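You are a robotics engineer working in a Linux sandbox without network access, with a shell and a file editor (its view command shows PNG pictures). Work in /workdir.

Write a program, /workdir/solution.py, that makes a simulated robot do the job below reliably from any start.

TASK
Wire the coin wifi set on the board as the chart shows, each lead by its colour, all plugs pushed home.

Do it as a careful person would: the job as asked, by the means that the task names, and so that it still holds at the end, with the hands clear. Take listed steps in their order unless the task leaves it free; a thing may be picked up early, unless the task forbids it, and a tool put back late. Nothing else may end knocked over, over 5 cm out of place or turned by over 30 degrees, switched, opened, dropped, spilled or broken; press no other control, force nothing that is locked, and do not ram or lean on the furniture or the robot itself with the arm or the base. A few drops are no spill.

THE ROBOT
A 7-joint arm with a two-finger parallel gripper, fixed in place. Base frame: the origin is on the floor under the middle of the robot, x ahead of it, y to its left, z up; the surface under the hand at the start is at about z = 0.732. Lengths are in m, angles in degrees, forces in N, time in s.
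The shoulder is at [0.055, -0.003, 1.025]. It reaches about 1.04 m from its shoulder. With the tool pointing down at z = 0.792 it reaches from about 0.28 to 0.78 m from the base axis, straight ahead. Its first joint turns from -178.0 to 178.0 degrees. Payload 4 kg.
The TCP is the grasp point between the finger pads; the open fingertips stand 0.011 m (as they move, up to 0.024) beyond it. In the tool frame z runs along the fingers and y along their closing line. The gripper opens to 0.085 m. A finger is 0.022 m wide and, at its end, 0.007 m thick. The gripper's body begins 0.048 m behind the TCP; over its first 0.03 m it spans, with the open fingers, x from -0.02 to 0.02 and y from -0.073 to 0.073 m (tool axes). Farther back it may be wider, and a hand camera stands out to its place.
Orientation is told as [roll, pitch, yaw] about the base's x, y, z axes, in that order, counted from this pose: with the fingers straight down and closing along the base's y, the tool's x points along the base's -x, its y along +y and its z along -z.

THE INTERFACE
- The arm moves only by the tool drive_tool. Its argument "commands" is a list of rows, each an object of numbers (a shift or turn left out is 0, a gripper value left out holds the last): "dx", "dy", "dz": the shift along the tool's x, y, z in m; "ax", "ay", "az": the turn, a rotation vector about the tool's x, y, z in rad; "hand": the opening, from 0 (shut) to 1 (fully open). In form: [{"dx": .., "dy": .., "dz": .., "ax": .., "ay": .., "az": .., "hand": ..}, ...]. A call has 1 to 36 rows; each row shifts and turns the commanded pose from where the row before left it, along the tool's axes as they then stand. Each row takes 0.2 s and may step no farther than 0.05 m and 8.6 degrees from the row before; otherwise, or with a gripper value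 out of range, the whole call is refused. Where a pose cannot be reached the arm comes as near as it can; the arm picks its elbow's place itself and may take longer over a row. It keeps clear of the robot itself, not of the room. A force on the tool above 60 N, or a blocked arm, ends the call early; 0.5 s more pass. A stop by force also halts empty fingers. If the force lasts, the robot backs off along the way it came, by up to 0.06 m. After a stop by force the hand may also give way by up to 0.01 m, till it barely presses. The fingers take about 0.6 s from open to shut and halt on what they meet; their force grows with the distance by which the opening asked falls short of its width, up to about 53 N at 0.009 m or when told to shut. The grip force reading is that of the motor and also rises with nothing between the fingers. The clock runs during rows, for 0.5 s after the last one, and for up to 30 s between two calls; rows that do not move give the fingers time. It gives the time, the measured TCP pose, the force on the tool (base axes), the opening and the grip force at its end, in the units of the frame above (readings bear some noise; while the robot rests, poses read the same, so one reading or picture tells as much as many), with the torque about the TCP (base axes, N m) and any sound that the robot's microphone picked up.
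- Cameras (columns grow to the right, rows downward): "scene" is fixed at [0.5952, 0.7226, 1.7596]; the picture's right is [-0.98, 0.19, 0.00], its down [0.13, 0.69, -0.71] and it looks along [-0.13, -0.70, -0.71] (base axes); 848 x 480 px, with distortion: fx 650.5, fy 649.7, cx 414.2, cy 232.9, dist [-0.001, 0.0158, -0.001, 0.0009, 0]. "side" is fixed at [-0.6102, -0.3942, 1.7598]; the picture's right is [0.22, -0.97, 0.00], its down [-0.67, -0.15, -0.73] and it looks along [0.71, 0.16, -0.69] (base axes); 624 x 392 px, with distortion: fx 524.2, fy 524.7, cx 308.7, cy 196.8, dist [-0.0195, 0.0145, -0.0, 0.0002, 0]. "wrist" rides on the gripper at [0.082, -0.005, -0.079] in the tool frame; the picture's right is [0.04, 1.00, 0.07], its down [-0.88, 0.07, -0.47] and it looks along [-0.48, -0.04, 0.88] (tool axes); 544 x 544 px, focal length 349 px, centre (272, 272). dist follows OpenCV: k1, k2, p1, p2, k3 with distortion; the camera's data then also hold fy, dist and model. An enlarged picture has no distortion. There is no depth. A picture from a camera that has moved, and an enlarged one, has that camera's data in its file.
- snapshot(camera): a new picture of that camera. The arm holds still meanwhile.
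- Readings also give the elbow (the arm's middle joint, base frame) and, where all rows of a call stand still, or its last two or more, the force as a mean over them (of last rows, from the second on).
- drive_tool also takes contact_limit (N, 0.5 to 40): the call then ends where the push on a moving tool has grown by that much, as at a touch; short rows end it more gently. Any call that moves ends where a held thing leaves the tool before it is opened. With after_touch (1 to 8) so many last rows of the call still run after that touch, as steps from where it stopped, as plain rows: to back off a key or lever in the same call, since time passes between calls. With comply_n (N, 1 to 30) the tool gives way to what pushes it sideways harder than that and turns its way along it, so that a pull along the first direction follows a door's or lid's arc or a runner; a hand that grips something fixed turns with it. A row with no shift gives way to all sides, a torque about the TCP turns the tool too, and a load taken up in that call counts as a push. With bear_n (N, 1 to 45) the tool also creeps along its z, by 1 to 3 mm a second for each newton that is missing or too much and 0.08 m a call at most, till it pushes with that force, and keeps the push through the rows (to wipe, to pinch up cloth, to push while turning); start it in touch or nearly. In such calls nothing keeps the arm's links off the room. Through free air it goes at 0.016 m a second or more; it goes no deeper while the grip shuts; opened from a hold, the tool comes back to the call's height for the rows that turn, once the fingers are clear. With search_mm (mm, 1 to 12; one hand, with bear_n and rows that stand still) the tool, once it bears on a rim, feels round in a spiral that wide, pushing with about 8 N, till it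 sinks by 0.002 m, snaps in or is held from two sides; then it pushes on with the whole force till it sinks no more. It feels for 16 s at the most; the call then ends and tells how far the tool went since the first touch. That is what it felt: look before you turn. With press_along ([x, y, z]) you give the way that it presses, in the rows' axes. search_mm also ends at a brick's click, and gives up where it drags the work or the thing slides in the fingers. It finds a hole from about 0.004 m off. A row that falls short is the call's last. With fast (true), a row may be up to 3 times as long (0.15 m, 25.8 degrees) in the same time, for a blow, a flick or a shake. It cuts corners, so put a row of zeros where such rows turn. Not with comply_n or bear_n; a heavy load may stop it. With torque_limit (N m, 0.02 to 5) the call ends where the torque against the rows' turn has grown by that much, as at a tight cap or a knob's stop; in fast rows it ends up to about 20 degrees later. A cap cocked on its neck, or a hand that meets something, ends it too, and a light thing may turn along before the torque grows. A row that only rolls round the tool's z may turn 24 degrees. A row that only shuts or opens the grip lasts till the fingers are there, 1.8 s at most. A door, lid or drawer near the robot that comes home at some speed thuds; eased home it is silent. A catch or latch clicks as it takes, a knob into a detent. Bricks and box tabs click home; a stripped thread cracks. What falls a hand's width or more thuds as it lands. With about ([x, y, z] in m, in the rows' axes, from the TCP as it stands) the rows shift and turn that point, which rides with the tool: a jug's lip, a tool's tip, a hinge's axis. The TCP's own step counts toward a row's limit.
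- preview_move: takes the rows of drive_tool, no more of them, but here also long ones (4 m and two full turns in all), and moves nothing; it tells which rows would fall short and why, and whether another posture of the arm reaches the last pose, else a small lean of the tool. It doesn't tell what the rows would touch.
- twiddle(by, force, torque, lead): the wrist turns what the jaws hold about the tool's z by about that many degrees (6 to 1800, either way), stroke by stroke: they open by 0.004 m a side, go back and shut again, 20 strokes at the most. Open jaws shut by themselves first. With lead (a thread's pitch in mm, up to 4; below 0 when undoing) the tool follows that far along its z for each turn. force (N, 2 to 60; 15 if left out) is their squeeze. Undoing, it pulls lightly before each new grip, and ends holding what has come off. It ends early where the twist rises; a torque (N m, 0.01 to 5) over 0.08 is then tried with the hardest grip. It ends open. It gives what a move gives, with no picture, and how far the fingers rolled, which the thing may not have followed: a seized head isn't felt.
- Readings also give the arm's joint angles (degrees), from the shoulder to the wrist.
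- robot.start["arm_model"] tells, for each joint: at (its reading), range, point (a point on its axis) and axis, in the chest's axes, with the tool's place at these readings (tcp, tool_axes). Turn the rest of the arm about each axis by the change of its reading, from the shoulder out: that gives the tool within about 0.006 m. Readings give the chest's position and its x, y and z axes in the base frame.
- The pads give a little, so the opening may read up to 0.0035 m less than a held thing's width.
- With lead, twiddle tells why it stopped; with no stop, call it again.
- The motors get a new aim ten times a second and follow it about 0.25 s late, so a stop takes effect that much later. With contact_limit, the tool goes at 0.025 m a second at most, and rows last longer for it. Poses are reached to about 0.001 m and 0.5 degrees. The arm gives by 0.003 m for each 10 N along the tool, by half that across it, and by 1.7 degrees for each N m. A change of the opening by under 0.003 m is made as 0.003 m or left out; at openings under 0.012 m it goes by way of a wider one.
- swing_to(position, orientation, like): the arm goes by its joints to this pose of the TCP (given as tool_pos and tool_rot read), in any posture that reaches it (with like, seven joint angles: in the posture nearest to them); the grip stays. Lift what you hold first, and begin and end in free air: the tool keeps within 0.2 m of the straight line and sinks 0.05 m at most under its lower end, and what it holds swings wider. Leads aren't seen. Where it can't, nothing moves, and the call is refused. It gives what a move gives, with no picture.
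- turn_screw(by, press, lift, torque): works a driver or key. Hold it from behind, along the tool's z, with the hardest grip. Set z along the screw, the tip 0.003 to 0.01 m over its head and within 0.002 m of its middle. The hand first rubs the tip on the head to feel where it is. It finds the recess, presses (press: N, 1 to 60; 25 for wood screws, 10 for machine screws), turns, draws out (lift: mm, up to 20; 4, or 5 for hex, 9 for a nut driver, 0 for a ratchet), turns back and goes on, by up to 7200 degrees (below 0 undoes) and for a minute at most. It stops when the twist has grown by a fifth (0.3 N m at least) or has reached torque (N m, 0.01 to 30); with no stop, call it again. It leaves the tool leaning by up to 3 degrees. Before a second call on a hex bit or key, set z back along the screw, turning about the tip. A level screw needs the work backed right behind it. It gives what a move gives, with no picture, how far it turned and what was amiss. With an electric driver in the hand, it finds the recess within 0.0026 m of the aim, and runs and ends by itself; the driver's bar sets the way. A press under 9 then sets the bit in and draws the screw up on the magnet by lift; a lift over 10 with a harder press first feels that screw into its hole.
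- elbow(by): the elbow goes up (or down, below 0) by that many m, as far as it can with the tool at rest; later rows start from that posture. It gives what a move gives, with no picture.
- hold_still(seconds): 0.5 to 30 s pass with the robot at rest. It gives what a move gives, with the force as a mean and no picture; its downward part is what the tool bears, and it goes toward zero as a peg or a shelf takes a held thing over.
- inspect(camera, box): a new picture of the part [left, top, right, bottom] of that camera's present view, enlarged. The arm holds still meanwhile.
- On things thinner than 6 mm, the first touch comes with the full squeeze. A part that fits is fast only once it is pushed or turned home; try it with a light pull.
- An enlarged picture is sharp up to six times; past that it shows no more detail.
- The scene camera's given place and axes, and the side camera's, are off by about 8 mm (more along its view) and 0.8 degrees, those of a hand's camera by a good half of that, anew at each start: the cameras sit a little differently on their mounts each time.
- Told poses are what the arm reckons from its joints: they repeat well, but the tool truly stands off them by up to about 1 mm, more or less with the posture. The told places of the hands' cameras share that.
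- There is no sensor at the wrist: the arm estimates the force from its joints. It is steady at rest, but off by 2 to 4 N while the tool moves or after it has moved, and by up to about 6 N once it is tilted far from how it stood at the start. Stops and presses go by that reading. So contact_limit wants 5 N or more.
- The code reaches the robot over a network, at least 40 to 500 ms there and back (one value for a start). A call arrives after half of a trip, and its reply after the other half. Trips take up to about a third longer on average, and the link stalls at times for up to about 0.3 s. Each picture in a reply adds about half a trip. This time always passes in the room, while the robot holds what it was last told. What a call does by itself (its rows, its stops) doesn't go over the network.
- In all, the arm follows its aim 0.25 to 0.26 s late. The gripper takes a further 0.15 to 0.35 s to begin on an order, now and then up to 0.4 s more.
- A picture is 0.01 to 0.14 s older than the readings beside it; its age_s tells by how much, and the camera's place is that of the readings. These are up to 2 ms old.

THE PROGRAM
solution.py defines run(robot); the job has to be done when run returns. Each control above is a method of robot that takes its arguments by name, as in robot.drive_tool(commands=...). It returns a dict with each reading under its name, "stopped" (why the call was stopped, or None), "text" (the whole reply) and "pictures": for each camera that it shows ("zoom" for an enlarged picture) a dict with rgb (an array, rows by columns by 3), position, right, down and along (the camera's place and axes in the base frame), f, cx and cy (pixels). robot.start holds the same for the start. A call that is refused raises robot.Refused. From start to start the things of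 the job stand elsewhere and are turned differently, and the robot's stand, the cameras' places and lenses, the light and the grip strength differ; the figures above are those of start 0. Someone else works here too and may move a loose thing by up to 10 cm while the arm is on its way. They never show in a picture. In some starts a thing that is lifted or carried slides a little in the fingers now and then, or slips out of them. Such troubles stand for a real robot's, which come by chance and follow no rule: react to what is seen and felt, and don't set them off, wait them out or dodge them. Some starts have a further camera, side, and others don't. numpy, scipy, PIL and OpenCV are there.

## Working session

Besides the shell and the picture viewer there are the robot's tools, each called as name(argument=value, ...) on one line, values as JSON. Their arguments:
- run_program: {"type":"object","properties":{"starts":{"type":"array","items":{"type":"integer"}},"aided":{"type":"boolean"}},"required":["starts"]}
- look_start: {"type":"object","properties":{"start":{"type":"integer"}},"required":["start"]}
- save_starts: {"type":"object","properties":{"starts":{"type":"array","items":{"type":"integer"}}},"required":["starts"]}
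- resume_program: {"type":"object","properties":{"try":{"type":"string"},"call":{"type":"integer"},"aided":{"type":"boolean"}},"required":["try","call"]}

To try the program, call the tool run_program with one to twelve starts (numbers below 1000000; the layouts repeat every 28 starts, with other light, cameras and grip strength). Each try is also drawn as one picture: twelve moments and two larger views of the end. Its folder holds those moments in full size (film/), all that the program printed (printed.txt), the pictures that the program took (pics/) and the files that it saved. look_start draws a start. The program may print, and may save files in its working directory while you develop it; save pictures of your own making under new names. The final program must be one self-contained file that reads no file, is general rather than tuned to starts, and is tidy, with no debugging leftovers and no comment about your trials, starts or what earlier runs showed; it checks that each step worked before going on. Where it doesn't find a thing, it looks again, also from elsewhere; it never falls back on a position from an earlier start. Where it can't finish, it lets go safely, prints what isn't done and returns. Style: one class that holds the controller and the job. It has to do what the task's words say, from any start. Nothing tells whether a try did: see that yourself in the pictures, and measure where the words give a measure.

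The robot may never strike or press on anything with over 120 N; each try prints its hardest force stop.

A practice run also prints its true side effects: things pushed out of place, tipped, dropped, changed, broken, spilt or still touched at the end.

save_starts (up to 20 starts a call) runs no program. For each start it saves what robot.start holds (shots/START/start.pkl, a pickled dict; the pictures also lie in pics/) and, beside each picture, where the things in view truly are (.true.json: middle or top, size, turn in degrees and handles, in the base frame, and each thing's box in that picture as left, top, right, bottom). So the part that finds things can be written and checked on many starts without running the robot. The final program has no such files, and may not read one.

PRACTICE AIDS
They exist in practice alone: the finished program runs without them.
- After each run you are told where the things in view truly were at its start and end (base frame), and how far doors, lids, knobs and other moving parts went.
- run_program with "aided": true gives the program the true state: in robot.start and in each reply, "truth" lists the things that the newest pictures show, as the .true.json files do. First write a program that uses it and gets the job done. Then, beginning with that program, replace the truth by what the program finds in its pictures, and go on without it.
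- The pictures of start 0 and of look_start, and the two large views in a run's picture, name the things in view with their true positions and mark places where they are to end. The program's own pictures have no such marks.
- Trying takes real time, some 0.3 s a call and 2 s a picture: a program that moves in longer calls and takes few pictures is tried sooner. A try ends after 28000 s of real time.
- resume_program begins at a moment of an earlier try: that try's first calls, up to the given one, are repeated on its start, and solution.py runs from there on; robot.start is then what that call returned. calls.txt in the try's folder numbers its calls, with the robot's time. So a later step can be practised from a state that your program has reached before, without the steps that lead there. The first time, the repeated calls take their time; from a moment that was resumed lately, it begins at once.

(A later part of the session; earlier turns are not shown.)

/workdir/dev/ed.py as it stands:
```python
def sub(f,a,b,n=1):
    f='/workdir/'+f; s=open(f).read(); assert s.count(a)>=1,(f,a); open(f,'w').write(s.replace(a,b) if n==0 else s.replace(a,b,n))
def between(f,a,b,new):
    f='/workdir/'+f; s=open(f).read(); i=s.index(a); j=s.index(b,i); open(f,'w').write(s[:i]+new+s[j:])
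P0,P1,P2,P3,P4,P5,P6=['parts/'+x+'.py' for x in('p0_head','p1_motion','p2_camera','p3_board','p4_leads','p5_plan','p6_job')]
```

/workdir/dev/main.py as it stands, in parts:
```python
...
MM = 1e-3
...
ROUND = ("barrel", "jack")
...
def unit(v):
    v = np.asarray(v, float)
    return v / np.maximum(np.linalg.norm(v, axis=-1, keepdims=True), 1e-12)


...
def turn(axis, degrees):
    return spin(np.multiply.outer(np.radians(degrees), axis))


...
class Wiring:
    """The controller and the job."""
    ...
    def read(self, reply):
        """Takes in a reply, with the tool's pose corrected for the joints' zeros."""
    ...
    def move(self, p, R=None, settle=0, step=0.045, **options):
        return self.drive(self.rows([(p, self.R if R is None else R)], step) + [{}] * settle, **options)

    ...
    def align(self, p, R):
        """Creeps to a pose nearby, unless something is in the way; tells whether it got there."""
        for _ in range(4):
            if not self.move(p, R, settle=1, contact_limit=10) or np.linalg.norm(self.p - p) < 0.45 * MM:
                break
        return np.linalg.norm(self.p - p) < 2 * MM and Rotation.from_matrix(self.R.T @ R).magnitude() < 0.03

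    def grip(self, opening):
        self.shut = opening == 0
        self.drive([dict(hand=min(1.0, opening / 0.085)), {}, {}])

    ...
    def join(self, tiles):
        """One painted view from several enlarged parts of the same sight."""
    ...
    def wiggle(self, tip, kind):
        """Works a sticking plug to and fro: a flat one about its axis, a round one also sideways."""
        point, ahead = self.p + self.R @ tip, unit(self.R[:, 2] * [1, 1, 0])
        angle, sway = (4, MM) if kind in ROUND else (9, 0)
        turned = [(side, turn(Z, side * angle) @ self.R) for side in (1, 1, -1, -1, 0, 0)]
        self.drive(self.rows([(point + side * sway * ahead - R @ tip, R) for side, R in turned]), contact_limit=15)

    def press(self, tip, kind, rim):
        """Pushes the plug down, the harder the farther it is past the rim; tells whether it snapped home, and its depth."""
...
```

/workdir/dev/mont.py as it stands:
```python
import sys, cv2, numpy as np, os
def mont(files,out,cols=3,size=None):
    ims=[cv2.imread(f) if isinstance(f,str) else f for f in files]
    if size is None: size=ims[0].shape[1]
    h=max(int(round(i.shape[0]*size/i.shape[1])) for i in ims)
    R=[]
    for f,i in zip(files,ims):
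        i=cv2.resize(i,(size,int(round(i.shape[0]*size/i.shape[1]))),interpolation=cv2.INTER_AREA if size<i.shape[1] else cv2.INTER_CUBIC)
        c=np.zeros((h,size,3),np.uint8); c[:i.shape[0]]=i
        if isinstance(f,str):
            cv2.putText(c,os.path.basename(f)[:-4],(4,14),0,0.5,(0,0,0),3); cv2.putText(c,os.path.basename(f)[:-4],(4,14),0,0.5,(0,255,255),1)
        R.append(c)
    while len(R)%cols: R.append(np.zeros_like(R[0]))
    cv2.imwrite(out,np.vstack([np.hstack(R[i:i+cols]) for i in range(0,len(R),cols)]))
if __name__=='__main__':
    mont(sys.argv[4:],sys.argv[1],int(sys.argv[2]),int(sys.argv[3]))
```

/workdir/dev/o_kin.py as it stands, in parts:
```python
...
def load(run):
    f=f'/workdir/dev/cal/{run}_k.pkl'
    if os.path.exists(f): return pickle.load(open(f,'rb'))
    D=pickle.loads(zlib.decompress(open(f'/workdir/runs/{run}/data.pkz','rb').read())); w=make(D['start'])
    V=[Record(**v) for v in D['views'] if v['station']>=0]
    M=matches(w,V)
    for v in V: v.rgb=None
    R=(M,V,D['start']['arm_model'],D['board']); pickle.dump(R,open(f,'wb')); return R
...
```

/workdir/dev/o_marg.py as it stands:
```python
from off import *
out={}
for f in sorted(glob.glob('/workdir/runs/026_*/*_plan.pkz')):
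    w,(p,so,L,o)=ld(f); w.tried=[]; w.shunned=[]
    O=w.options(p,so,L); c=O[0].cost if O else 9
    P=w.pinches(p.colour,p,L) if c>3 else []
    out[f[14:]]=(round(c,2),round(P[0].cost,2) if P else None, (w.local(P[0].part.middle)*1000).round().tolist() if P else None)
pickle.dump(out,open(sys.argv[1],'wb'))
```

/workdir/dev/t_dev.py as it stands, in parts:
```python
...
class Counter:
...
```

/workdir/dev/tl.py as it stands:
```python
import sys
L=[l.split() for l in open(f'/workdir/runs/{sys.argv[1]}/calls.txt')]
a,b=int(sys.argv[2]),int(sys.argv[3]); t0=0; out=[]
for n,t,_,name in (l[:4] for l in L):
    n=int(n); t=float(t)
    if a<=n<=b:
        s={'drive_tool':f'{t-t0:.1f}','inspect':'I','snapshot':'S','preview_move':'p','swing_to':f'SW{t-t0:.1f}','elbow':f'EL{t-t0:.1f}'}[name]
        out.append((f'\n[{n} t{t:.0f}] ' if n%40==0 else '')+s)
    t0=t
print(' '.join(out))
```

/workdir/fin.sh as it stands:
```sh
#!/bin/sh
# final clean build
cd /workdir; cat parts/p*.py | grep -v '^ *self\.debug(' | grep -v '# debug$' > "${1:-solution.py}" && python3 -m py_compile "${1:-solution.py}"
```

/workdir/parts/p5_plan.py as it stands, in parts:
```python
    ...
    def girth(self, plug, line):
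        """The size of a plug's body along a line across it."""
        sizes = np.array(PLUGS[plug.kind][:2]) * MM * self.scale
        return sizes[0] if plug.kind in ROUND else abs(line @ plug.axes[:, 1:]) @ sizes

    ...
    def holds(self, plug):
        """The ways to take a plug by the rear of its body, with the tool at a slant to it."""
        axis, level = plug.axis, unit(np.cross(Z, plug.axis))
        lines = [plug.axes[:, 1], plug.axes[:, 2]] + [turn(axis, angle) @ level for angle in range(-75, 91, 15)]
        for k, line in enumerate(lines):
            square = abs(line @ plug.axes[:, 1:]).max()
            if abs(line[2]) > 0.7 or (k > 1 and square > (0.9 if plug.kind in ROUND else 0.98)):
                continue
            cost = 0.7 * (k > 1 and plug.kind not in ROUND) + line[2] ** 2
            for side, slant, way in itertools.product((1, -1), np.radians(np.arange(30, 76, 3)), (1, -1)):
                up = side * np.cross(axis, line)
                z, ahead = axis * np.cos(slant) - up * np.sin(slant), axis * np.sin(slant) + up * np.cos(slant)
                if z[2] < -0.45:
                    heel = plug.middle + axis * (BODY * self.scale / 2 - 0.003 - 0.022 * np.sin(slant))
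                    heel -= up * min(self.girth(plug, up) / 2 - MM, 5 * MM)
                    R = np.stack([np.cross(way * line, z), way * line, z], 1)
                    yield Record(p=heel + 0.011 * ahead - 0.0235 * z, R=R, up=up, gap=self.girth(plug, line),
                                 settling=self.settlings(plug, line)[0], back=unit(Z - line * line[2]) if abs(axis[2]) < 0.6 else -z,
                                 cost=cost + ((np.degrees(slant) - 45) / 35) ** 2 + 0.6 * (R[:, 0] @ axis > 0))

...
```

resume_program(try="027_start155", call=809)

```text
start 155: the program ran to its end; ended at 1170 s after 2 calls; force stops 0; side effects: wifi green lead a is still touched; picture: runs/038_start155/film.png
truly, at the start (base frame, m): blue lead middle [0.47, -0.251, 0.729]; blue plug middle [0.57, -0.063, 0.731], turned -12.0 degrees; blue plug middle [0.296, -0.382, 0.731], turned 114.0 degrees; red lead middle [0.629, -0.071, 0.728]; red plug middle [0.676, 0.04, 0.73], turned 13.0 degrees; red plug middle [0.562, -0.183, 0.73], turned 152.0 degrees; yellow lead middle [0.436, -0.245, 0.73]; yellow plug middle [0.459, -0.076, 0.732], turned 1.0 degrees; yellow plug middle [0.354, -0.4, 0.731], turned 145.0 degrees; orange lead middle [0.532, -0.032, 0.729]; orange plug middle [0.619, 0.129, 0.731], turned -46.0 degrees; orange plug middle [0.411, -0.138, 0.73], turned 84.0 degrees; white lead middle [0.443, -0.337, 0.728]; white plug middle [0.533, -0.241, 0.729], turned -43.0 degrees; white plug middle [0.377, -0.444, 0.729], turned 159.0 degrees; green lead middle [0.56, 0.029, 0.728]
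truly, at the end (base frame, m): blue lead middle [0.473, -0.25, 0.729]; blue plug middle [0.584, -0.062, 0.731], turned -18.0 degrees; blue plug middle [0.297, -0.382, 0.731], turned 111.0 degrees; red lead middle [0.759, -0.074, 0.825]; red plug middle [0.708, -0.099, 0.788], turned 131.0 degrees; red plug middle [0.742, -0.04, 0.778], turned 71.0 degrees; yellow lead middle [0.492, -0.195, 0.73]; yellow plug middle [0.566, -0.034, 0.731], turned -27.0 degrees; yellow plug middle [0.399, -0.335, 0.735], turned 116.0 degrees; orange lead middle [0.656, -0.276, 0.831]; orange plug middle [0.571, -0.375, 0.776], turned 153.0 degrees; orange plug middle [0.663, -0.168, 0.788], turned 48.0 degrees; white lead middle [0.69, -0.192, 0.832]; white plug middle [0.686, -0.133, 0.788], turned 58.0 degrees; white plug middle [0.654, -0.247, 0.777], turned -123.0 degrees; green lead middle [0.593, -0.279, 0.863]
None [0.5132, -0.2917, 0.8718] [0.7, -0.3, -2.7] 0.018 [1.3, 36.8, 38.2, 102.2, -13.1, 31.3, -11.0] None
```

```bash
cd /workdir && ./fin.sh
```

```text
(no output)
```

```bash
cd /workdir && python3 dev/tl.py 027_start155 805 900; cat runs/027_start155/printed.txt; cat > solution.py <<'EOF'
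import cv2
def run(robot):
    s=robot.start
    print(s.get('stopped'), s['tool_pos'], s['wrist_force'], s['gripper_width'], s['joint angles'], s.get('heard'))
    for c in ('wrist','scene'):
        robot.snapshot(camera=c)
    raise SystemExit
EOF
```

```text
0.8 1.6 p 1.4 6.5 7.4 I 1.1 0.8 0.8 0.9 0.8 0.9 0.8 0.8 2.0 1.0 1.5 1.3 0.9 0.7 0.9 0.8 0.8 0.8 0.9 0.8 0.8 0.9 0.8 2.2 3.0 6.0 p 3.4 
[840 t1214] I I p 2.6 I I p 2.8 I I p 2.8 I I p 2.1 I I p 2.9 I I SW4.3 1.2 I p 2.0 I p 2.2 I p 2.3 I I p 1.9 I I p 
[880 t1248] 2.2 I I p 2.3 I I p 1.9 I I p 2.2 I p 2.0 I p 2.0 I p
Setback: the plug did not go in.
Setback: its plug did not lie so that it could be taken.
The orange plug has come out of supply 12VB.
Setback: something lies under the fingers.
Setback: something lies under the fingers.
Setback: its plug did not lie so that it could be taken.
```

resume_program(try="027_start155", call=810)

```text
start 155: the program ran to its end; ended at 1177 s after 2 calls; force stops 0; side effects: wifi green lead a is still touched; picture: runs/039_start155/film.png
truly, at the start (base frame, m): blue lead middle [0.47, -0.251, 0.729]; blue plug middle [0.57, -0.063, 0.731], turned -12.0 degrees; blue plug middle [0.296, -0.382, 0.731], turned 114.0 degrees; red lead middle [0.629, -0.071, 0.728]; red plug middle [0.676, 0.04, 0.73], turned 13.0 degrees; red plug middle [0.562, -0.183, 0.73], turned 152.0 degrees; yellow lead middle [0.436, -0.245, 0.73]; yellow plug middle [0.459, -0.076, 0.732], turned 1.0 degrees; yellow plug middle [0.354, -0.4, 0.731], turned 145.0 degrees; orange lead middle [0.532, -0.032, 0.729]; orange plug middle [0.619, 0.129, 0.731], turned -46.0 degrees; orange plug middle [0.411, -0.138, 0.73], turned 84.0 degrees; white lead middle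 [0.443, -0.337, 0.728]; white plug middle [0.533, -0.241, 0.729], turned -43.0 degrees; white plug middle [0.377, -0.444, 0.729], turned 159.0 degrees; green lead middle [0.56, 0.029, 0.728]
truly, at the end (base frame, m): blue lead middle [0.473, -0.25, 0.729]; blue plug middle [0.584, -0.062, 0.731], turned -18.0 degrees; blue plug middle [0.297, -0.382, 0.731], turned 111.0 degrees; red lead middle [0.759, -0.074, 0.825]; red plug middle [0.708, -0.099, 0.788], turned 131.0 degrees; red plug middle [0.742, -0.04, 0.778], turned 71.0 degrees; yellow lead middle [0.492, -0.195, 0.73]; yellow plug middle [0.566, -0.034, 0.731], turned -27.0 degrees; yellow plug middle [0.399, -0.335, 0.735], turned 116.0 degrees; orange lead middle [0.656, -0.276, 0.831]; orange plug middle [0.571, -0.375, 0.776], turned 153.0 degrees; orange plug middle [0.663, -0.168, 0.788], turned 48.0 degrees; white lead middle [0.69, -0.192, 0.832]; white plug middle [0.686, -0.133, 0.788], turned 58.0 degrees; white plug middle [0.654, -0.247, 0.777], turned -123.0 degrees; green lead middle [0.596, -0.287, 0.843]
None [0.5307, -0.3141, 0.8114] [0.8, 0.6, -0.9] 0.018 [-5.3, 44.5, 24.6, 123.1, -16.8, -24.1, -17.2] None
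```

resume_program(try="027_start155", call=820)

```text
start 155: the program ran to its end; ended at 1186 s after 2 calls; force stops 1, the hardest at 373 N; side effects: wifi orange lead is still touched; picture: runs/040_start155/film.png
truly, at the start (base frame, m): blue lead middle [0.47, -0.251, 0.729]; blue plug middle [0.57, -0.063, 0.731], turned -12.0 degrees; blue plug middle [0.296, -0.382, 0.731], turned 114.0 degrees; red lead middle [0.629, -0.071, 0.728]; red plug middle [0.676, 0.04, 0.73], turned 13.0 degrees; red plug middle [0.562, -0.183, 0.73], turned 152.0 degrees; yellow lead middle [0.436, -0.245, 0.73]; yellow plug middle [0.459, -0.076, 0.732], turned 1.0 degrees; yellow plug middle [0.354, -0.4, 0.731], turned 145.0 degrees; orange lead middle [0.532, -0.032, 0.729]; orange plug middle [0.619, 0.129, 0.731], turned -46.0 degrees; orange plug middle [0.411, -0.138, 0.73], turned 84.0 degrees; white lead middle [0.443, -0.337, 0.728]; white plug middle [0.533, -0.241, 0.729], turned -43.0 degrees; white plug middle [0.377, -0.444, 0.729], turned 159.0 degrees; green lead middle [0.56, 0.029, 0.728]
truly, at the end (base frame, m): blue lead middle [0.473, -0.25, 0.729]; blue plug middle [0.584, -0.062, 0.731], turned -18.0 degrees; blue plug middle [0.297, -0.382, 0.731], turned 111.0 degrees; red lead middle [0.759, -0.074, 0.825]; red plug middle [0.708, -0.099, 0.788], turned 131.0 degrees; red plug middle [0.742, -0.04, 0.778], turned 71.0 degrees; yellow lead middle [0.492, -0.195, 0.73]; yellow plug middle [0.566, -0.034, 0.731], turned -27.0 degrees; yellow plug middle [0.399, -0.335, 0.735], turned 116.0 degrees; orange lead middle [0.595, -0.244, 0.798]; orange plug middle [0.571, -0.375, 0.776], turned 153.0 degrees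; orange plug middle [0.662, -0.169, 0.789], turned 47.0 degrees; white lead middle [0.678, -0.199, 0.83]; white plug middle [0.686, -0.135, 0.789], turned 57.0 degrees; white plug middle [0.653, -0.247, 0.777], turned -123.0 degrees; green lead middle [0.592, -0.29, 0.836]
stopped in row 7: the force on the tool passed its limit at 373 N (the readings are from after the stop); the commanded pose is now the measured one [0.5801, -0.1792, 0.7935] [-2.6, 1.0, 3.3] 0.0 [10.5, 43.8, 27.8, 115.2, -28.4, -2.3, -11.4] None
```

resume_program(try="027_start155", call=826)

```text
start 155: the program ran to its end; ended at 1193 s after 2 calls; force stops 1, the hardest at 373 N; side effects: wifi green lead a is still touched; wifi orange lead is still touched; picture: runs/041_start155/film.png
truly, at the start (base frame, m): blue lead middle [0.47, -0.251, 0.729]; blue plug middle [0.57, -0.063, 0.731], turned -12.0 degrees; blue plug middle [0.296, -0.382, 0.731], turned 114.0 degrees; red lead middle [0.629, -0.071, 0.728]; red plug middle [0.676, 0.04, 0.73], turned 13.0 degrees; red plug middle [0.562, -0.183, 0.73], turned 152.0 degrees; yellow lead middle [0.436, -0.245, 0.73]; yellow plug middle [0.459, -0.076, 0.732], turned 1.0 degrees; yellow plug middle [0.354, -0.4, 0.731], turned 145.0 degrees; orange lead middle [0.532, -0.032, 0.729]; orange plug middle [0.619, 0.129, 0.731], turned -46.0 degrees; orange plug middle [0.411, -0.138, 0.73], turned 84.0 degrees; white lead middle [0.443, -0.337, 0.728]; white plug middle [0.533, -0.241, 0.729], turned -43.0 degrees; white plug middle [0.377, -0.444, 0.729], turned 159.0 degrees; green lead middle [0.56, 0.029, 0.728]
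truly, at the end (base frame, m): blue lead middle [0.473, -0.25, 0.729]; blue plug middle [0.584, -0.062, 0.731], turned -18.0 degrees; blue plug middle [0.297, -0.382, 0.731], turned 111.0 degrees; red lead middle [0.759, -0.074, 0.825]; red plug middle [0.708, -0.099, 0.788], turned 131.0 degrees; red plug middle [0.742, -0.04, 0.778], turned 71.0 degrees; yellow lead middle [0.492, -0.195, 0.73]; yellow plug middle [0.566, -0.034, 0.731], turned -27.0 degrees; yellow plug middle [0.399, -0.335, 0.735], turned 116.0 degrees; orange lead middle [0.56, -0.304, 0.796]; orange plug middle [0.571, -0.374, 0.776], turned 153.0 degrees; orange plug middle [0.584, -0.229, 0.772], turned 87.0 degrees; white lead middle [0.678, -0.199, 0.83]; white plug middle [0.686, -0.135, 0.789], turned 57.0 degrees; white plug middle [0.653, -0.247, 0.777], turned -123.0 degrees; green lead middle [0.578, -0.315, 0.831]
None [0.5296, -0.3085, 0.8009] [7.2, 14.1, 5.7] 0.0 [-40.7, 41.3, -5.4, 121.4, 8.6, -21.1, -8.9] None
```

```bash
cd /workdir; ls runs/027_start155 runs/040_start155; cat runs/040_start155/calls.txt | tail -5; cat > solution.py <<'EOF'
import cv2
def run(robot):
    s=robot.start
    print(s.get('stopped'), s['tool_pos'], s['tool_rot'], s['wrist_force'], s['wrist_torque'], s['gripper_width'], s['joint angles'], s.get('heard'))
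    robot.snapshot(camera='wrist')
    robot.inspect(camera='wrist',box=[180,300,380,500])
    robot.snapshot(camera='scene')
    raise SystemExit
EOF
```

```text
runs/027_start155:
calls.txt
film
film.png
pics
printed.txt
solution.py

runs/040_start155:
calls.txt
film
film.png
pics
printed.txt
solution.py
818 1183.2 s drive_tool
819 1184.0 s drive_tool
820 1186.0 s drive_tool
821 1186.1 s snapshot
822 1186.4 s snapshot
```

resume_program(try="027_start155", call=819)

```text
start 155: the program ran to its end; ended at 1185 s after 3 calls; force stops 0; side effects: wifi green lead a is still touched; picture: runs/042_start155/film.png
truly, at the start (base frame, m): blue lead middle [0.47, -0.251, 0.729]; blue plug middle [0.57, -0.063, 0.731], turned -12.0 degrees; blue plug middle [0.296, -0.382, 0.731], turned 114.0 degrees; red lead middle [0.629, -0.071, 0.728]; red plug middle [0.676, 0.04, 0.73], turned 13.0 degrees; red plug middle [0.562, -0.183, 0.73], turned 152.0 degrees; yellow lead middle [0.436, -0.245, 0.73]; yellow plug middle [0.459, -0.076, 0.732], turned 1.0 degrees; yellow plug middle [0.354, -0.4, 0.731], turned 145.0 degrees; orange lead middle [0.532, -0.032, 0.729]; orange plug middle [0.619, 0.129, 0.731], turned -46.0 degrees; orange plug middle [0.411, -0.138, 0.73], turned 84.0 degrees; white lead middle [0.443, -0.337, 0.728]; white plug middle [0.533, -0.241, 0.729], turned -43.0 degrees; white plug middle [0.377, -0.444, 0.729], turned 159.0 degrees; green lead middle [0.56, 0.029, 0.728]
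truly, at the end (base frame, m): blue lead middle [0.473, -0.25, 0.729]; blue plug middle [0.584, -0.062, 0.731], turned -18.0 degrees; blue plug middle [0.297, -0.382, 0.731], turned 111.0 degrees; red lead middle [0.759, -0.074, 0.825]; red plug middle [0.708, -0.099, 0.788], turned 131.0 degrees; red plug middle [0.742, -0.04, 0.778], turned 71.0 degrees; yellow lead middle [0.492, -0.195, 0.73]; yellow plug middle [0.566, -0.034, 0.731], turned -27.0 degrees; yellow plug middle [0.399, -0.335, 0.735], turned 116.0 degrees; orange lead middle [0.656, -0.276, 0.831]; orange plug middle [0.571, -0.375, 0.776], turned 153.0 degrees; orange plug middle [0.663, -0.168, 0.788], turned 48.0 degrees; white lead middle [0.69, -0.192, 0.832]; white plug middle [0.686, -0.133, 0.788], turned 58.0 degrees; white plug middle [0.654, -0.247, 0.777], turned -123.0 degrees; green lead middle [0.594, -0.288, 0.837]
None [0.5295, -0.3135, 0.7974] [0.4, 45.0, 128.0] [-2.6, 0.9, 17.2] [-0.32, 0.07, 0.27] 0.0175 [-5.6, 46.8, 23.9, 123.3, -16.9, -26.7, -17.9] None
```

```bash
cd /workdir && ./fin.sh && cat >> solution.py <<'EOF'
def run(robot):
    w=Wiring(robot)
    def rep(t): print(t,(w.reply['stopped'] or '')[:70],(w.p*1000).round(1),w.force,w.reply['wrist_torque'],w.width,w.joints.round(),w.sounds)
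    tip=w.R.T@(np.array([0.5415,-0.331,0.757])-w.p)
    w.wiggle(tip,'rj45'); rep('w')
    robot.inspect(camera='wrist',box=[180,300,380,500])
    w.wiggle(tip,'rj45'); rep('w')
    raise SystemExit
EOF
ls runs/042_start155/pics | tail; python3 dev/mont.py /tmp/a.png 2 544 $(ls runs/042_start155/pics/*zoom.png | tail -1) $(ls runs/040_start155/pics/*wrist.png | tail -1)
```

```text
877_wrist.json
877_wrist.png
878_zoom.json
878_zoom.png
879_scene.json
879_scene.png
```

resume_program(try="027_start155", call=819)

```text
start 155: the program crashed; ended at 1184 s after 0 calls; force stops 0; side effects: wifi green lead a is still touched; picture: runs/043_start155/film.png
truly, at the start (base frame, m): blue lead middle [0.47, -0.251, 0.729]; blue plug middle [0.57, -0.063, 0.731], turned -12.0 degrees; blue plug middle [0.296, -0.382, 0.731], turned 114.0 degrees; red lead middle [0.629, -0.071, 0.728]; red plug middle [0.676, 0.04, 0.73], turned 13.0 degrees; red plug middle [0.562, -0.183, 0.73], turned 152.0 degrees; yellow lead middle [0.436, -0.245, 0.73]; yellow plug middle [0.459, -0.076, 0.732], turned 1.0 degrees; yellow plug middle [0.354, -0.4, 0.731], turned 145.0 degrees; orange lead middle [0.532, -0.032, 0.729]; orange plug middle [0.619, 0.129, 0.731], turned -46.0 degrees; orange plug middle [0.411, -0.138, 0.73], turned 84.0 degrees; white lead middle [0.443, -0.337, 0.728]; white plug middle [0.533, -0.241, 0.729], turned -43.0 degrees; white plug middle [0.377, -0.444, 0.729], turned 159.0 degrees; green lead middle [0.56, 0.029, 0.728]
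truly, at the end (base frame, m): blue lead middle [0.473, -0.25, 0.729]; blue plug middle [0.584, -0.062, 0.731], turned -18.0 degrees; blue plug middle [0.297, -0.382, 0.731], turned 111.0 degrees; red lead middle [0.759, -0.074, 0.825]; red plug middle [0.708, -0.099, 0.788], turned 131.0 degrees; red plug middle [0.742, -0.04, 0.778], turned 71.0 degrees; yellow lead middle [0.492, -0.195, 0.73]; yellow plug middle [0.566, -0.034, 0.731], turned -27.0 degrees; yellow plug middle [0.399, -0.335, 0.735], turned 116.0 degrees; orange lead middle [0.656, -0.276, 0.831]; orange plug middle [0.571, -0.375, 0.776], turned 153.0 degrees; orange plug middle [0.663, -0.168, 0.788], turned 48.0 degrees; white lead middle [0.69, -0.192, 0.832]; white plug middle [0.686, -0.133, 0.788], turned 58.0 degrees; white plug middle [0.654, -0.247, 0.777], turned -123.0 degrees; green lead middle [0.594, -0.288, 0.837]
Traceback (most recent call last):
  File "solution.py", line 1571, in run
    w=Wiring(robot)
  File "solution.py", line 116, in __init__
    wrist = self.view(robot.start["pictures"]["wrist"])
                      ~~~~~~~~~~~~~~~~~~~~~~~^^^^^^^^^
KeyError: 'wrist'
```

View /tmp/a.png

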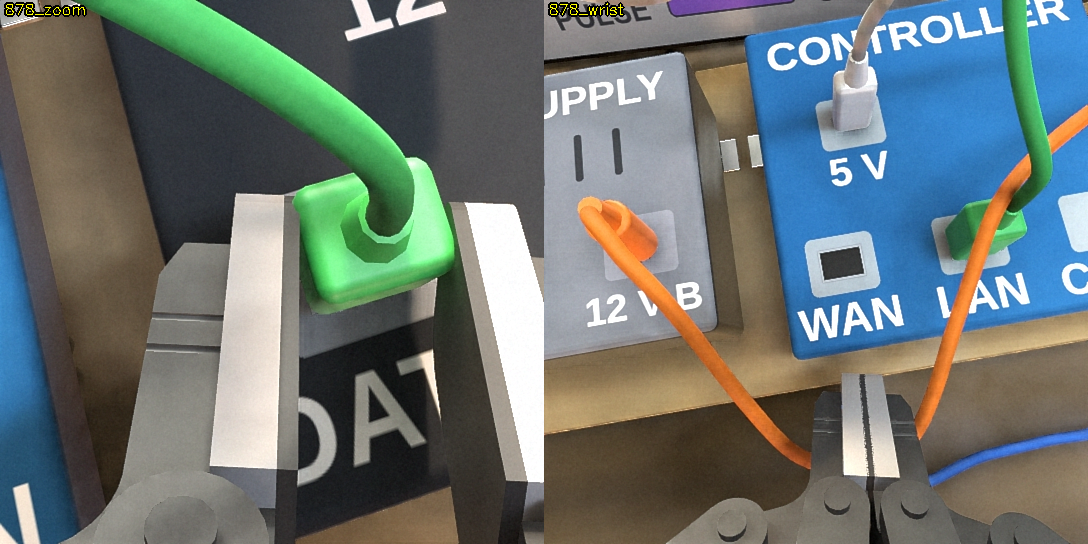

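```bash
cd /workdir && ./fin.sh && cat >> solution.py <<'EOF'
def run(robot):
    robot.start['pictures']=robot.snapshot(camera='wrist')['pictures']
    w=Wiring.__new__(Wiring); w.robot=robot; w.errors=np.zeros(11); w.sounds=''; w.twists=lambda: np.zeros((5,6)); w.read(robot.start)
    def rep(t): print(t,(w.reply['stopped'] or '')[:70],(w.p*1000).round(1),w.force,w.reply['wrist_torque'],w.width,w.sounds)
    tip=w.R.T@(np.array([0.5415,-0.331,0.757])-w.p)
    for i in range(4):
        w.wiggle(tip,'rj45'); rep('w')
        if w.width<0.005: break
    robot.inspect(camera='wrist',box=[180,300,380,500])
    raise SystemExit
EOF
```

```text
(no output)
```

resume_program(try="027_start155", call=819)

```text
start 155: the program ran to its end; ended at 1186 s after 3 calls; force stops 0; side effects: wifi green lead a is still touched; picture: runs/044_start155/film.png
truly, at the start (base frame, m): blue lead middle [0.47, -0.251, 0.729]; blue plug middle [0.57, -0.063, 0.731], turned -12.0 degrees; blue plug middle [0.296, -0.382, 0.731], turned 114.0 degrees; red lead middle [0.629, -0.071, 0.728]; red plug middle [0.676, 0.04, 0.73], turned 13.0 degrees; red plug middle [0.562, -0.183, 0.73], turned 152.0 degrees; yellow lead middle [0.436, -0.245, 0.73]; yellow plug middle [0.459, -0.076, 0.732], turned 1.0 degrees; yellow plug middle [0.354, -0.4, 0.731], turned 145.0 degrees; orange lead middle [0.532, -0.032, 0.729]; orange plug middle [0.619, 0.129, 0.731], turned -46.0 degrees; orange plug middle [0.411, -0.138, 0.73], turned 84.0 degrees; white lead middle [0.443, -0.337, 0.728]; white plug middle [0.533, -0.241, 0.729], turned -43.0 degrees; white plug middle [0.377, -0.444, 0.729], turned 159.0 degrees; green lead middle [0.56, 0.029, 0.728]
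truly, at the end (base frame, m): blue lead middle [0.473, -0.25, 0.729]; blue plug middle [0.584, -0.062, 0.731], turned -18.0 degrees; blue plug middle [0.297, -0.382, 0.731], turned 111.0 degrees; red lead middle [0.759, -0.074, 0.825]; red plug middle [0.708, -0.099, 0.788], turned 131.0 degrees; red plug middle [0.742, -0.04, 0.778], turned 71.0 degrees; yellow lead middle [0.492, -0.195, 0.73]; yellow plug middle [0.566, -0.034, 0.731], turned -27.0 degrees; yellow plug middle [0.399, -0.335, 0.735], turned 116.0 degrees; orange lead middle [0.656, -0.276, 0.831]; orange plug middle [0.571, -0.375, 0.776], turned 153.0 degrees; orange plug middle [0.663, -0.168, 0.788], turned 48.0 degrees; white lead middle [0.69, -0.192, 0.832]; white plug middle [0.686, -0.133, 0.788], turned 58.0 degrees; white plug middle [0.654, -0.247, 0.777], turned -123.0 degrees; green lead middle [0.595, -0.291, 0.834]
w stopped in row 7: the held thing left the tool; the commanded pose is  [ 529.3 -300.1  789.5] [-0.1  0.2  0. ] [0.09, -0.07, 0.23] 0.0 snap
```

```bash
cd /workdir && ./fin.sh && python3 - <<'EOF'
import glob,re,collections
C=collections.Counter()
for r in sorted(sum([glob.glob(f'/workdir/runs/{x}_*/log.txt') for x in ('020','021','022','023','026','028','036')],[])):
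    kind=None
    for l in open(r):
        w=l.split()
        if len(w)<4: continue
        if w[2]=='measure': kind=w[4]
        if w[2]=='hand': wd=float(w[5]); n=0; sn=False
        if w[2]=='wiggle': n+=1
        if w[2]=='heard' and 'snap' in l: sn=True
        if w[2]=='press':
            diag = (kind=='rj45' and wd>15.6) or (kind=='usb-a' and wd>16.3) or (kind=='usb-c' and wd>12.9)
            C[kind,diag,n,sn]+=1
            if diag and kind=='rj45': print(r[14:26],wd,n,sn,' '.join(w[3:w.index('top')]))
            n=0; sn=False
for k in sorted(C): print(k,C[k])
EOF
```

```text
020_start82/ 18.4 1 True 0.9:0 3.1:1 5.4:4 5.3:8 5.6:10 5.7:14 8.1:16 8.1:20 14.3:10 14.5:14
020_start88/ 17.8 0 False -0.1:2 -0.0:6 -0.1:9 -0.1:13
020_start88/ 17.8 0 False 0.0:2 0.0:7 0.0:10 0.1:13
020_start88/ 17.8 0 False -0.0:3 0.0:6 0.0:8 0.0:12
020_start88/ 17.8 1 True 1.1:-0 2.1:3 3.0:6 3.5:8 5.5:9 5.6:12 5.6:17 5.6:19 12.2:13 12.2:16
021_start89/ 18.5 0 True 1.5:-1 4.4:1 6.8:2 7.6:5 8.2:9 8.3:12 8.4:16 13.4:12 13.4:14
022_start115 18.1 0 False 1.2:1 2.8:5 8.1:0 11.0:0 14.0:-0 16.2:3 16.2:8 16.1:10 16.2:15 16.2:20
026_start144 16.0 0 False -0.6:2 -0.5:5 -0.6:9
026_start144 16.0 1 True 0.7:2 0.8:6 0.9:9 6.7:6 6.8:10 6.9:14 7.0:18 12.1:15 12.1:17
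026_start146 18.5 1 False 1.2:-0 1.6:4 1.8:7 1.8:12 1.8:17 2.2:5 2.2:10 2.3:15 2.3:20 2.3:25 2.1:30
028_start151 18.0 2 True 2.0:0 2.6:6 2.7:9 2.7:15 2.7:19 9.0:16 9.0:21 9.0:25 15.0:10 15.1:15
028_start160 17.3 0 False 0.0:2 0.1:5 0.1:9 0.1:12
028_start161 17.6 2 False 1.2:2 1.9:7 2.9:11 5.3:10 5.8:15 6.3:20 14.1:6 14.1:11 14.2:18 13.9:24 13.9:29 14.0:33
028_start164 17.7 1 True 0.3:1 1.8:6 2.3:8 3.2:13 4.4:15 4.5:19 7.7:17 7.7:22 7.8:25 12.0:24 12.0:27
036_start151 18.4 0 True 0.6:1 1.9:-0 3.1:5 5.9:6 6.4:10 6.9:12 11.5:10 11.6:14
036_start166 18.8 0 True 0.4:0 3.5:2 5.8:3 7.5:5 10.1:5 11.1:5 11.5:3
036_start172 17.5 0 True 1.4:1 4.6:2 5.8:4 7.0:5 11.1:5 11.1:6
('barrel', False, 0, False) 8
('barrel', False, 0, True) 185
('barrel', False, 1, False) 1
('barrel', False, 1, True) 20
('barrel', False, 2, False) 2
('jack', False, 0, False) 10
('jack', False, 0, True) 84
('jack', False, 1, True) 17
('jack', False, 2, True) 1
('rj45', False, 0, False) 26
('rj45', False, 0, True) 204
('rj45', False, 1, False) 1
('rj45', False, 1, True) 38
('rj45', False, 2, True) 51
('rj45', False, 3, False) 4
('rj45', False, 3, True) 4
('rj45', True, 0, False) 6
('rj45', True, 0, True) 4
('rj45', True, 1, False) 1
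('rj45', True, 1, True) 4
('rj45', True, 2, False) 1
('rj45', True, 2, True) 1
('usb-a', False, 0, False) 21
('usb-a', False, 0, True) 32
('usb-a', False, 1, False) 2
('usb-a', False, 1, True) 10
('usb-a', False, 2, False) 1
('usb-a', False, 2, True) 7
('usb-a', False, 3, False) 1
('usb-a', False, 3, True) 1
('usb-a', True, 0, False) 10
('usb-a', True, 1, False) 2
('usb-a', True, 1, True) 2
('usb-c', False, 0, False) 20
('usb-c', False, 0, True) 31
('usb-c', False, 1, False) 1
('usb-c', False, 1, True) 7
('usb-c', False, 2, True) 7
('usb-c', False, 3, False) 2
('usb-c', False, 3, True) 1
('usb-c', True, 0, False) 11
('usb-c', True, 0, True) 3
('usb-c', True, 1, True) 1
('usb-c', True, 2, True) 1
```

```bash
cd /workdir && cat > /tmp/head.py <<'EOF'
def run(robot):
    w=Wiring.__new__(Wiring); w.robot=robot; w.errors=np.zeros(11); w.sounds=''; w.twists=lambda: np.zeros((5,6)); w.read(robot.start)
    w.shoulder=np.array([0.055,0,1.025]); w.scale=0.98
    point=np.array([0.5415,-0.331,0.757]); tip=w.R.T@(point-w.p); R0=w.R
    def rep(t): print(t,(w.reply['stopped'] or '')[:50],((w.p+w.R@tip-point)*1000).round(1),np.degrees(Rotation.from_matrix(w.R@R0.T).as_rotvec()).round(1),w.force,round(w.width*1000,1),w.reply['grasp_force'],w.sounds)
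    def pic(): robot.inspect(camera='wrist',box=[200,320,360,480])
    job(w,point,tip,R0,rep,pic)
    raise SystemExit
EOF
./fin.sh; cat /tmp/head.py >> solution.py; cat >> solution.py <<'EOF'
def job(w,point,tip,R0,rep,pic):
    for a in (4.5,9,3,-3,-6,-9,-4,0):
        R=turn(Z,a)@R0
        w.move(w.p+w.R@tip-R@tip,R,contact_limit=15); rep(a); pic()
EOF
```

```text
(no output)
```

resume_program(try="027_start155", call=819)

```text
start 155: the program ran to its end; ended at 1193 s after 16 calls; force stops 1, the hardest at 64 N; side effects: wifi green lead a is still touched; picture: runs/045_start155/film.png
truly, at the start (base frame, m): blue lead middle [0.47, -0.251, 0.729]; blue plug middle [0.57, -0.063, 0.731], turned -12.0 degrees; blue plug middle [0.296, -0.382, 0.731], turned 114.0 degrees; red lead middle [0.629, -0.071, 0.728]; red plug middle [0.676, 0.04, 0.73], turned 13.0 degrees; red plug middle [0.562, -0.183, 0.73], turned 152.0 degrees; yellow lead middle [0.436, -0.245, 0.73]; yellow plug middle [0.459, -0.076, 0.732], turned 1.0 degrees; yellow plug middle [0.354, -0.4, 0.731], turned 145.0 degrees; orange lead middle [0.532, -0.032, 0.729]; orange plug middle [0.619, 0.129, 0.731], turned -46.0 degrees; orange plug middle [0.411, -0.138, 0.73], turned 84.0 degrees; white lead middle [0.443, -0.337, 0.728]; white plug middle [0.533, -0.241, 0.729], turned -43.0 degrees; white plug middle [0.377, -0.444, 0.729], turned 159.0 degrees; green lead middle [0.56, 0.029, 0.728]
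truly, at the end (base frame, m): blue lead middle [0.473, -0.25, 0.729]; blue plug middle [0.584, -0.062, 0.731], turned -18.0 degrees; blue plug middle [0.297, -0.382, 0.731], turned 111.0 degrees; red lead middle [0.759, -0.074, 0.825]; red plug middle [0.708, -0.099, 0.788], turned 131.0 degrees; red plug middle [0.742, -0.04, 0.778], turned 71.0 degrees; yellow lead middle [0.492, -0.195, 0.73]; yellow plug middle [0.566, -0.034, 0.731], turned -27.0 degrees; yellow plug middle [0.399, -0.335, 0.735], turned 116.0 degrees; orange lead middle [0.656, -0.276, 0.831]; orange plug middle [0.571, -0.375, 0.776], turned 153.0 degrees; orange plug middle [0.663, -0.168, 0.788], turned 48.0 degrees; white lead middle [0.69, -0.192, 0.832]; white plug middle [0.686, -0.133, 0.788], turned 58.0 degrees; white plug middle [0.654, -0.247, 0.777], turned -123.0 degrees; green lead middle [0.594, -0.291, 0.836]
4.5  [-0.1 -0.2 -0.6] [-0.1 -0.3  4.7] [-2.6  0.4 15.8] 16.8 88.7 
9  [-0.7 -0.1 -0.4] [-0.2  0.   8.9] [-2.  -0.5 14.3] 16.1 88.7 
3  [-1.1 -0.  -0.7] [-0.2  0.1  4.3] [-6.2 -3.2 14.9] 16.3 89.4 
-3  [-1.8  1.3 -0.2] [ 0.2  0.2 -2.9] [-8.   0.9 17.7] 17.3 89.0 
-6  [-2.   1.7 -0.7] [ 0.2 -0.2 -6.1] [-8.   1.  17.4] 17.3 88.5 
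-9  [-2.4  2.1 -0.7] [-0.2 -0.1 -9.4] [-8.1  1.9 17.9] 17.3 89.3 
-4 stopped in row 1: the force on the tool passed its [-3.5 11.6 -6.2] [ 0.9  1.2 -6.7] [-0.1  7.2 -2.9] 0.0 78.2 
0 stopped in row 1: the held thing left the tool; th [-5.   9.4 -5. ] [-0.4 -0.  -0.3] [ 1.2  1.2 -0.5] 0.0 64.5
```

```bash
cd /workdir && ./fin.sh; python3 dev/mont.py /tmp/a.png 4 300 $(ls runs/045_start155/pics/*zoom.png | tail -8)
```

```text
(no output)
```

View /tmp/a.png

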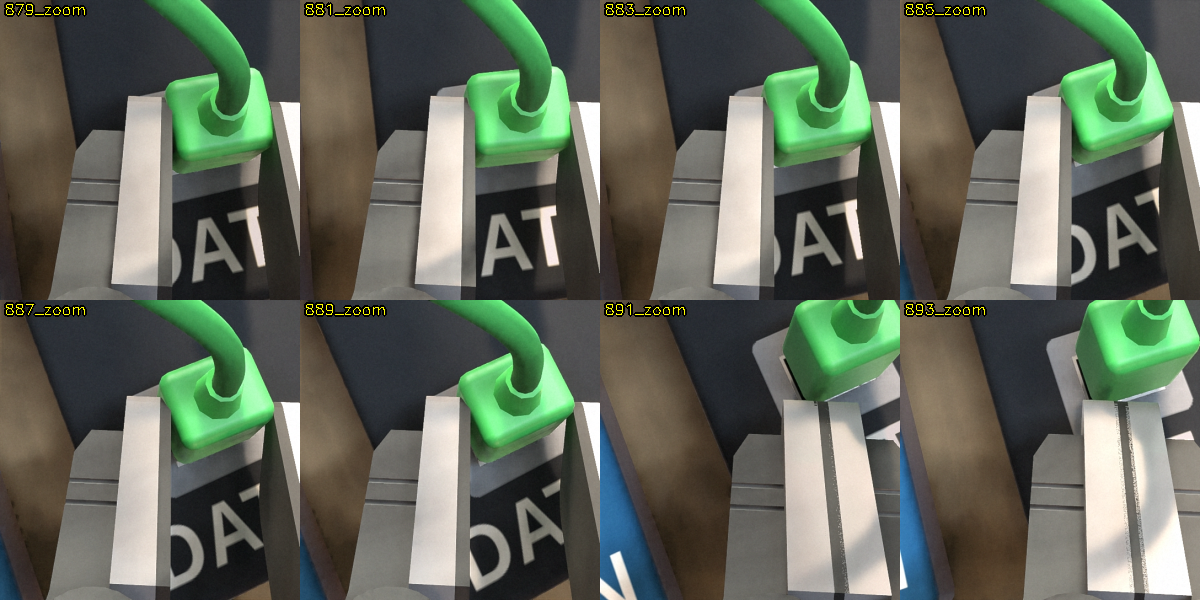

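```bash
cd /workdir; ./fin.sh; cat /tmp/head.py >> solution.py; cat >> solution.py <<'EOF'
def job(w,point,tip,R0,rep,pic):
    w.grip(w.width-0.005); rep('g'); pic()
    for i in range(3):
        w.wiggle(tip,'rj45'); rep('w'); pic()
        for k in range(2):
            if 'snap' not in w.sounds: w.move(w.p-0.003*Z); rep('s')
        if 'snap' in w.sounds: break
    pic()
EOF
```

```text
(no output)
```

resume_program(try="027_start155", call=819)

```text
start 155: the program ran to its end; ended at 1199 s after 15 calls; force stops 0; side effects: wifi green lead a is still touched; picture: runs/046_start155/film.png
truly, at the start (base frame, m): blue lead middle [0.47, -0.251, 0.729]; blue plug middle [0.57, -0.063, 0.731], turned -12.0 degrees; blue plug middle [0.296, -0.382, 0.731], turned 114.0 degrees; red lead middle [0.629, -0.071, 0.728]; red plug middle [0.676, 0.04, 0.73], turned 13.0 degrees; red plug middle [0.562, -0.183, 0.73], turned 152.0 degrees; yellow lead middle [0.436, -0.245, 0.73]; yellow plug middle [0.459, -0.076, 0.732], turned 1.0 degrees; yellow plug middle [0.354, -0.4, 0.731], turned 145.0 degrees; orange lead middle [0.532, -0.032, 0.729]; orange plug middle [0.619, 0.129, 0.731], turned -46.0 degrees; orange plug middle [0.411, -0.138, 0.73], turned 84.0 degrees; white lead middle [0.443, -0.337, 0.728]; white plug middle [0.533, -0.241, 0.729], turned -43.0 degrees; white plug middle [0.377, -0.444, 0.729], turned 159.0 degrees; green lead middle [0.56, 0.029, 0.728]
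truly, at the end (base frame, m): blue lead middle [0.473, -0.25, 0.729]; blue plug middle [0.584, -0.062, 0.731], turned -18.0 degrees; blue plug middle [0.297, -0.382, 0.731], turned 111.0 degrees; red lead middle [0.759, -0.074, 0.825]; red plug middle [0.708, -0.099, 0.788], turned 131.0 degrees; red plug middle [0.742, -0.04, 0.778], turned 71.0 degrees; yellow lead middle [0.492, -0.195, 0.73]; yellow plug middle [0.566, -0.034, 0.731], turned -27.0 degrees; yellow plug middle [0.399, -0.335, 0.735], turned 116.0 degrees; orange lead middle [0.656, -0.276, 0.831]; orange plug middle [0.571, -0.375, 0.776], turned 153.0 degrees; orange plug middle [0.663, -0.168, 0.788], turned 48.0 degrees; white lead middle [0.69, -0.192, 0.832]; white plug middle [0.686, -0.133, 0.788], turned 58.0 degrees; white plug middle [0.654, -0.247, 0.777], turned -123.0 degrees; green lead middle [0.595, -0.291, 0.835]
g  [-0.4  0.6 -0.5] [0.  0.  0.4] [-1.9  1.   1.1] 17.3 40.1 
w stopped in row 9: the held thing left the tool; th [-1.7  2.2 -8.1] [ 0.5  0.5 -3.3] [ 1.3 -0.4  0.7] 17.3 31.5 
s  [-1.7  2.2 -8. ] [ 0.3  0.2 -3.1] [-0.4  0.   5.1] 16.8 43.0 
s  [-1.7  2.2 -8.1] [ 0.2  0.  -3.2] [-2.1  1.3 10.3] 16.8 43.3 
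w stopped in row 7: the force on the tool changed by [-2.6  6.9 -7.9] [ 0.5  0.2 -8. ] [ 0.2 -0.1  1.1] 11.5 0.9 
s  [-2.4  6.7 -7.9] [ 0.4 -0.  -8. ] [-1.3  1.3  5.7] 11.5 0.3 
s  [-2.4  6.7 -7.9] [ 0.2 -0.2 -8. ] [-1.6  1.9 11.2] 11.5 0.3 
w  [-1.7  6.8 -8.1] [ 0.1 -0.3 -8.4] [0.3 3.6 9.7] 11.5 0.1 
s  [-1.6  6.8 -8. ] [ 0.1 -0.5 -8.4] [-2.1  5.  15.5] 11.5 0.6 
s  [-1.6  6.7 -8.1] [ 0.  -0.6 -8.4] [-2.4  6.  20.7] 11.5 0.7
```

```bash
cd /workdir && ./fin.sh
```

```text
(no output)
```

```bash
cd /workdir && ./fin.sh; cat /tmp/head.py >> solution.py; cat >> solution.py <<'EOF'
def job(w,point,tip,R0,rep,pic):
    p0=w.p; ahead=unit(R0[:,2]*[1,1,0])
    w.grip(0.0215); rep('g'); w.align(p0+0.002*ahead,R0); w.grip(0.0); rep('g'); pic()
    old=w.wiggle
    def wg(*a): old(*a); rep('w'); pic()
    w.wiggle=wg
    print(w.press(tip,'rj45',0.764)); rep('p'); pic()
    for k in range(3): w.move(w.p-0.003*Z)
    for k in range(2): wg(tip,'rj45')
EOF
```

```text
(no output)
```

resume_program(try="027_start155", call=819)

```text
start 155: the program ran to its end; ended at 1216 s after 35 calls; force stops 0; side effects: wifi green lead a is still touched; picture: runs/047_start155/film.png
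truly, at the start (base frame, m): blue lead middle [0.47, -0.251, 0.729]; blue plug middle [0.57, -0.063, 0.731], turned -12.0 degrees; blue plug middle [0.296, -0.382, 0.731], turned 114.0 degrees; red lead middle [0.629, -0.071, 0.728]; red plug middle [0.676, 0.04, 0.73], turned 13.0 degrees; red plug middle [0.562, -0.183, 0.73], turned 152.0 degrees; yellow lead middle [0.436, -0.245, 0.73]; yellow plug middle [0.459, -0.076, 0.732], turned 1.0 degrees; yellow plug middle [0.354, -0.4, 0.731], turned 145.0 degrees; orange lead middle [0.532, -0.032, 0.729]; orange plug middle [0.619, 0.129, 0.731], turned -46.0 degrees; orange plug middle [0.411, -0.138, 0.73], turned 84.0 degrees; white lead middle [0.443, -0.337, 0.728]; white plug middle [0.533, -0.241, 0.729], turned -43.0 degrees; white plug middle [0.377, -0.444, 0.729], turned 159.0 degrees; green lead middle [0.56, 0.029, 0.728]
truly, at the end (base frame, m): blue lead middle [0.473, -0.25, 0.729]; blue plug middle [0.584, -0.062, 0.731], turned -18.0 degrees; blue plug middle [0.297, -0.382, 0.731], turned 111.0 degrees; red lead middle [0.759, -0.074, 0.825]; red plug middle [0.708, -0.099, 0.788], turned 131.0 degrees; red plug middle [0.742, -0.04, 0.778], turned 71.0 degrees; yellow lead middle [0.492, -0.195, 0.73]; yellow plug middle [0.566, -0.034, 0.731], turned -27.0 degrees; yellow plug middle [0.399, -0.335, 0.735], turned 116.0 degrees; orange lead middle [0.656, -0.276, 0.831]; orange plug middle [0.571, -0.375, 0.776], turned 153.0 degrees; orange plug middle [0.663, -0.168, 0.788], turned 48.0 degrees; white lead middle [0.69, -0.192, 0.832]; white plug middle [0.686, -0.133, 0.788], turned 58.0 degrees; white plug middle [0.654, -0.247, 0.777], turned -123.0 degrees; green lead middle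 [0.596, -0.29, 0.834]
g  [ 0.9  0.2 -0.4] [ 0.  -0.1  0.1] [ 1.3  0.2 -0.3] 22.1 0.0 
g  [ 1.7 -1.3  0.1] [-0.1 -0.4  0.1] [-1.3  0.2 -1.3] 17.5 89.3 
w stopped in row 3: the force on the tool changed by [-0.4 -0.7 -3.6] [-1.8 -0.3  4.4] [-1.5 -0.3 -1.2] 16.3 88.9 
w stopped in row 6: the force on the tool changed by [ 0.4 -0.3 -6.9] [-2.6 -2.4  9.5] [-4.1 -0.8  2.1] 15.6 88.6 snap
(True, np.float64(0.013988929261185779))
p  [ 0.3 -0.4 -7. ] [-2.4 -1.7  9.5] [-15.1   2.1   2.1] 15.6 88.4 snap
w  [ 1.1 -0.8 -7. ] [-2.5 -2.1  8.4] [-15.5   9.2  15.8] 16.1 89.0 snap
w  [ 1.8 -1.6 -7.3] [-2.7 -2.1  8.5] [-17.6   6.3  15.8] 16.1 88.6 snap
```

```bash
cd /workdir && ./fin.sh; python3 dev/mont.py /tmp/a.png 5 240 $(ls runs/047_start155/pics/*zoom.png | tail -5)
```

```text
(no output)
```

View /tmp/a.png

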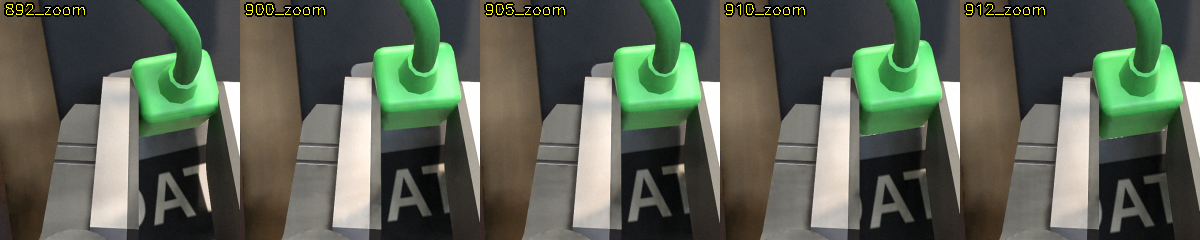

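```bash
cd /workdir/dev && cat > e13.py <<'EOF'
from ed import *
sub(P5,"""            cost = 0.7 * (k > 1 and plug.kind not in ROUND) + line[2] ** 2
""","""            by_corners = k > 1 and plug.kind not in ROUND
            cost = 0.7 * by_corners + line[2] ** 2
""")
sub(P5,"min(self.girth(plug, up) / 2 - MM, 5 * MM)","min(self.girth(plug, up) / 2 - MM, (7 if by_corners else 5) * MM)")
sub(P5,"with the tool at a slant to it.","with the tool at a slant to it; by its corners it is taken deeper.")
EOF
python3 e13.py && python3 o_marg.py /tmp/m_v13.pkl && python3 - <<'EOF'
import pickle
a=pickle.load(open('/tmp/m_v11.pkl','rb'));b=pickle.load(open('/tmp/m_v13.pkl','rb'))
for k in a:
    if a[k][0]!=b[k][0]: print(k,a[k][0],b[k][0])
EOF
cd .. && mkdir -p old/v13 && cp parts/*.py old/v13/ && ./fin.sh; grep -n "debug\|traceback" solution.py; awk 'length>140' solution.py | wc -l
```

```text
026_start144/0978_plan.pkz 1.27 1.37
026_start144/1027_plan.pkz 1.05 1.04
026_start145/0602_plan.pkz 0.89 0.95
026_start146/0704_plan.pkz 1.38 1.4
026_start146/0770_plan.pkz 2.27 3.62
026_start149/0537_plan.pkz 0.78 0.92
1
```

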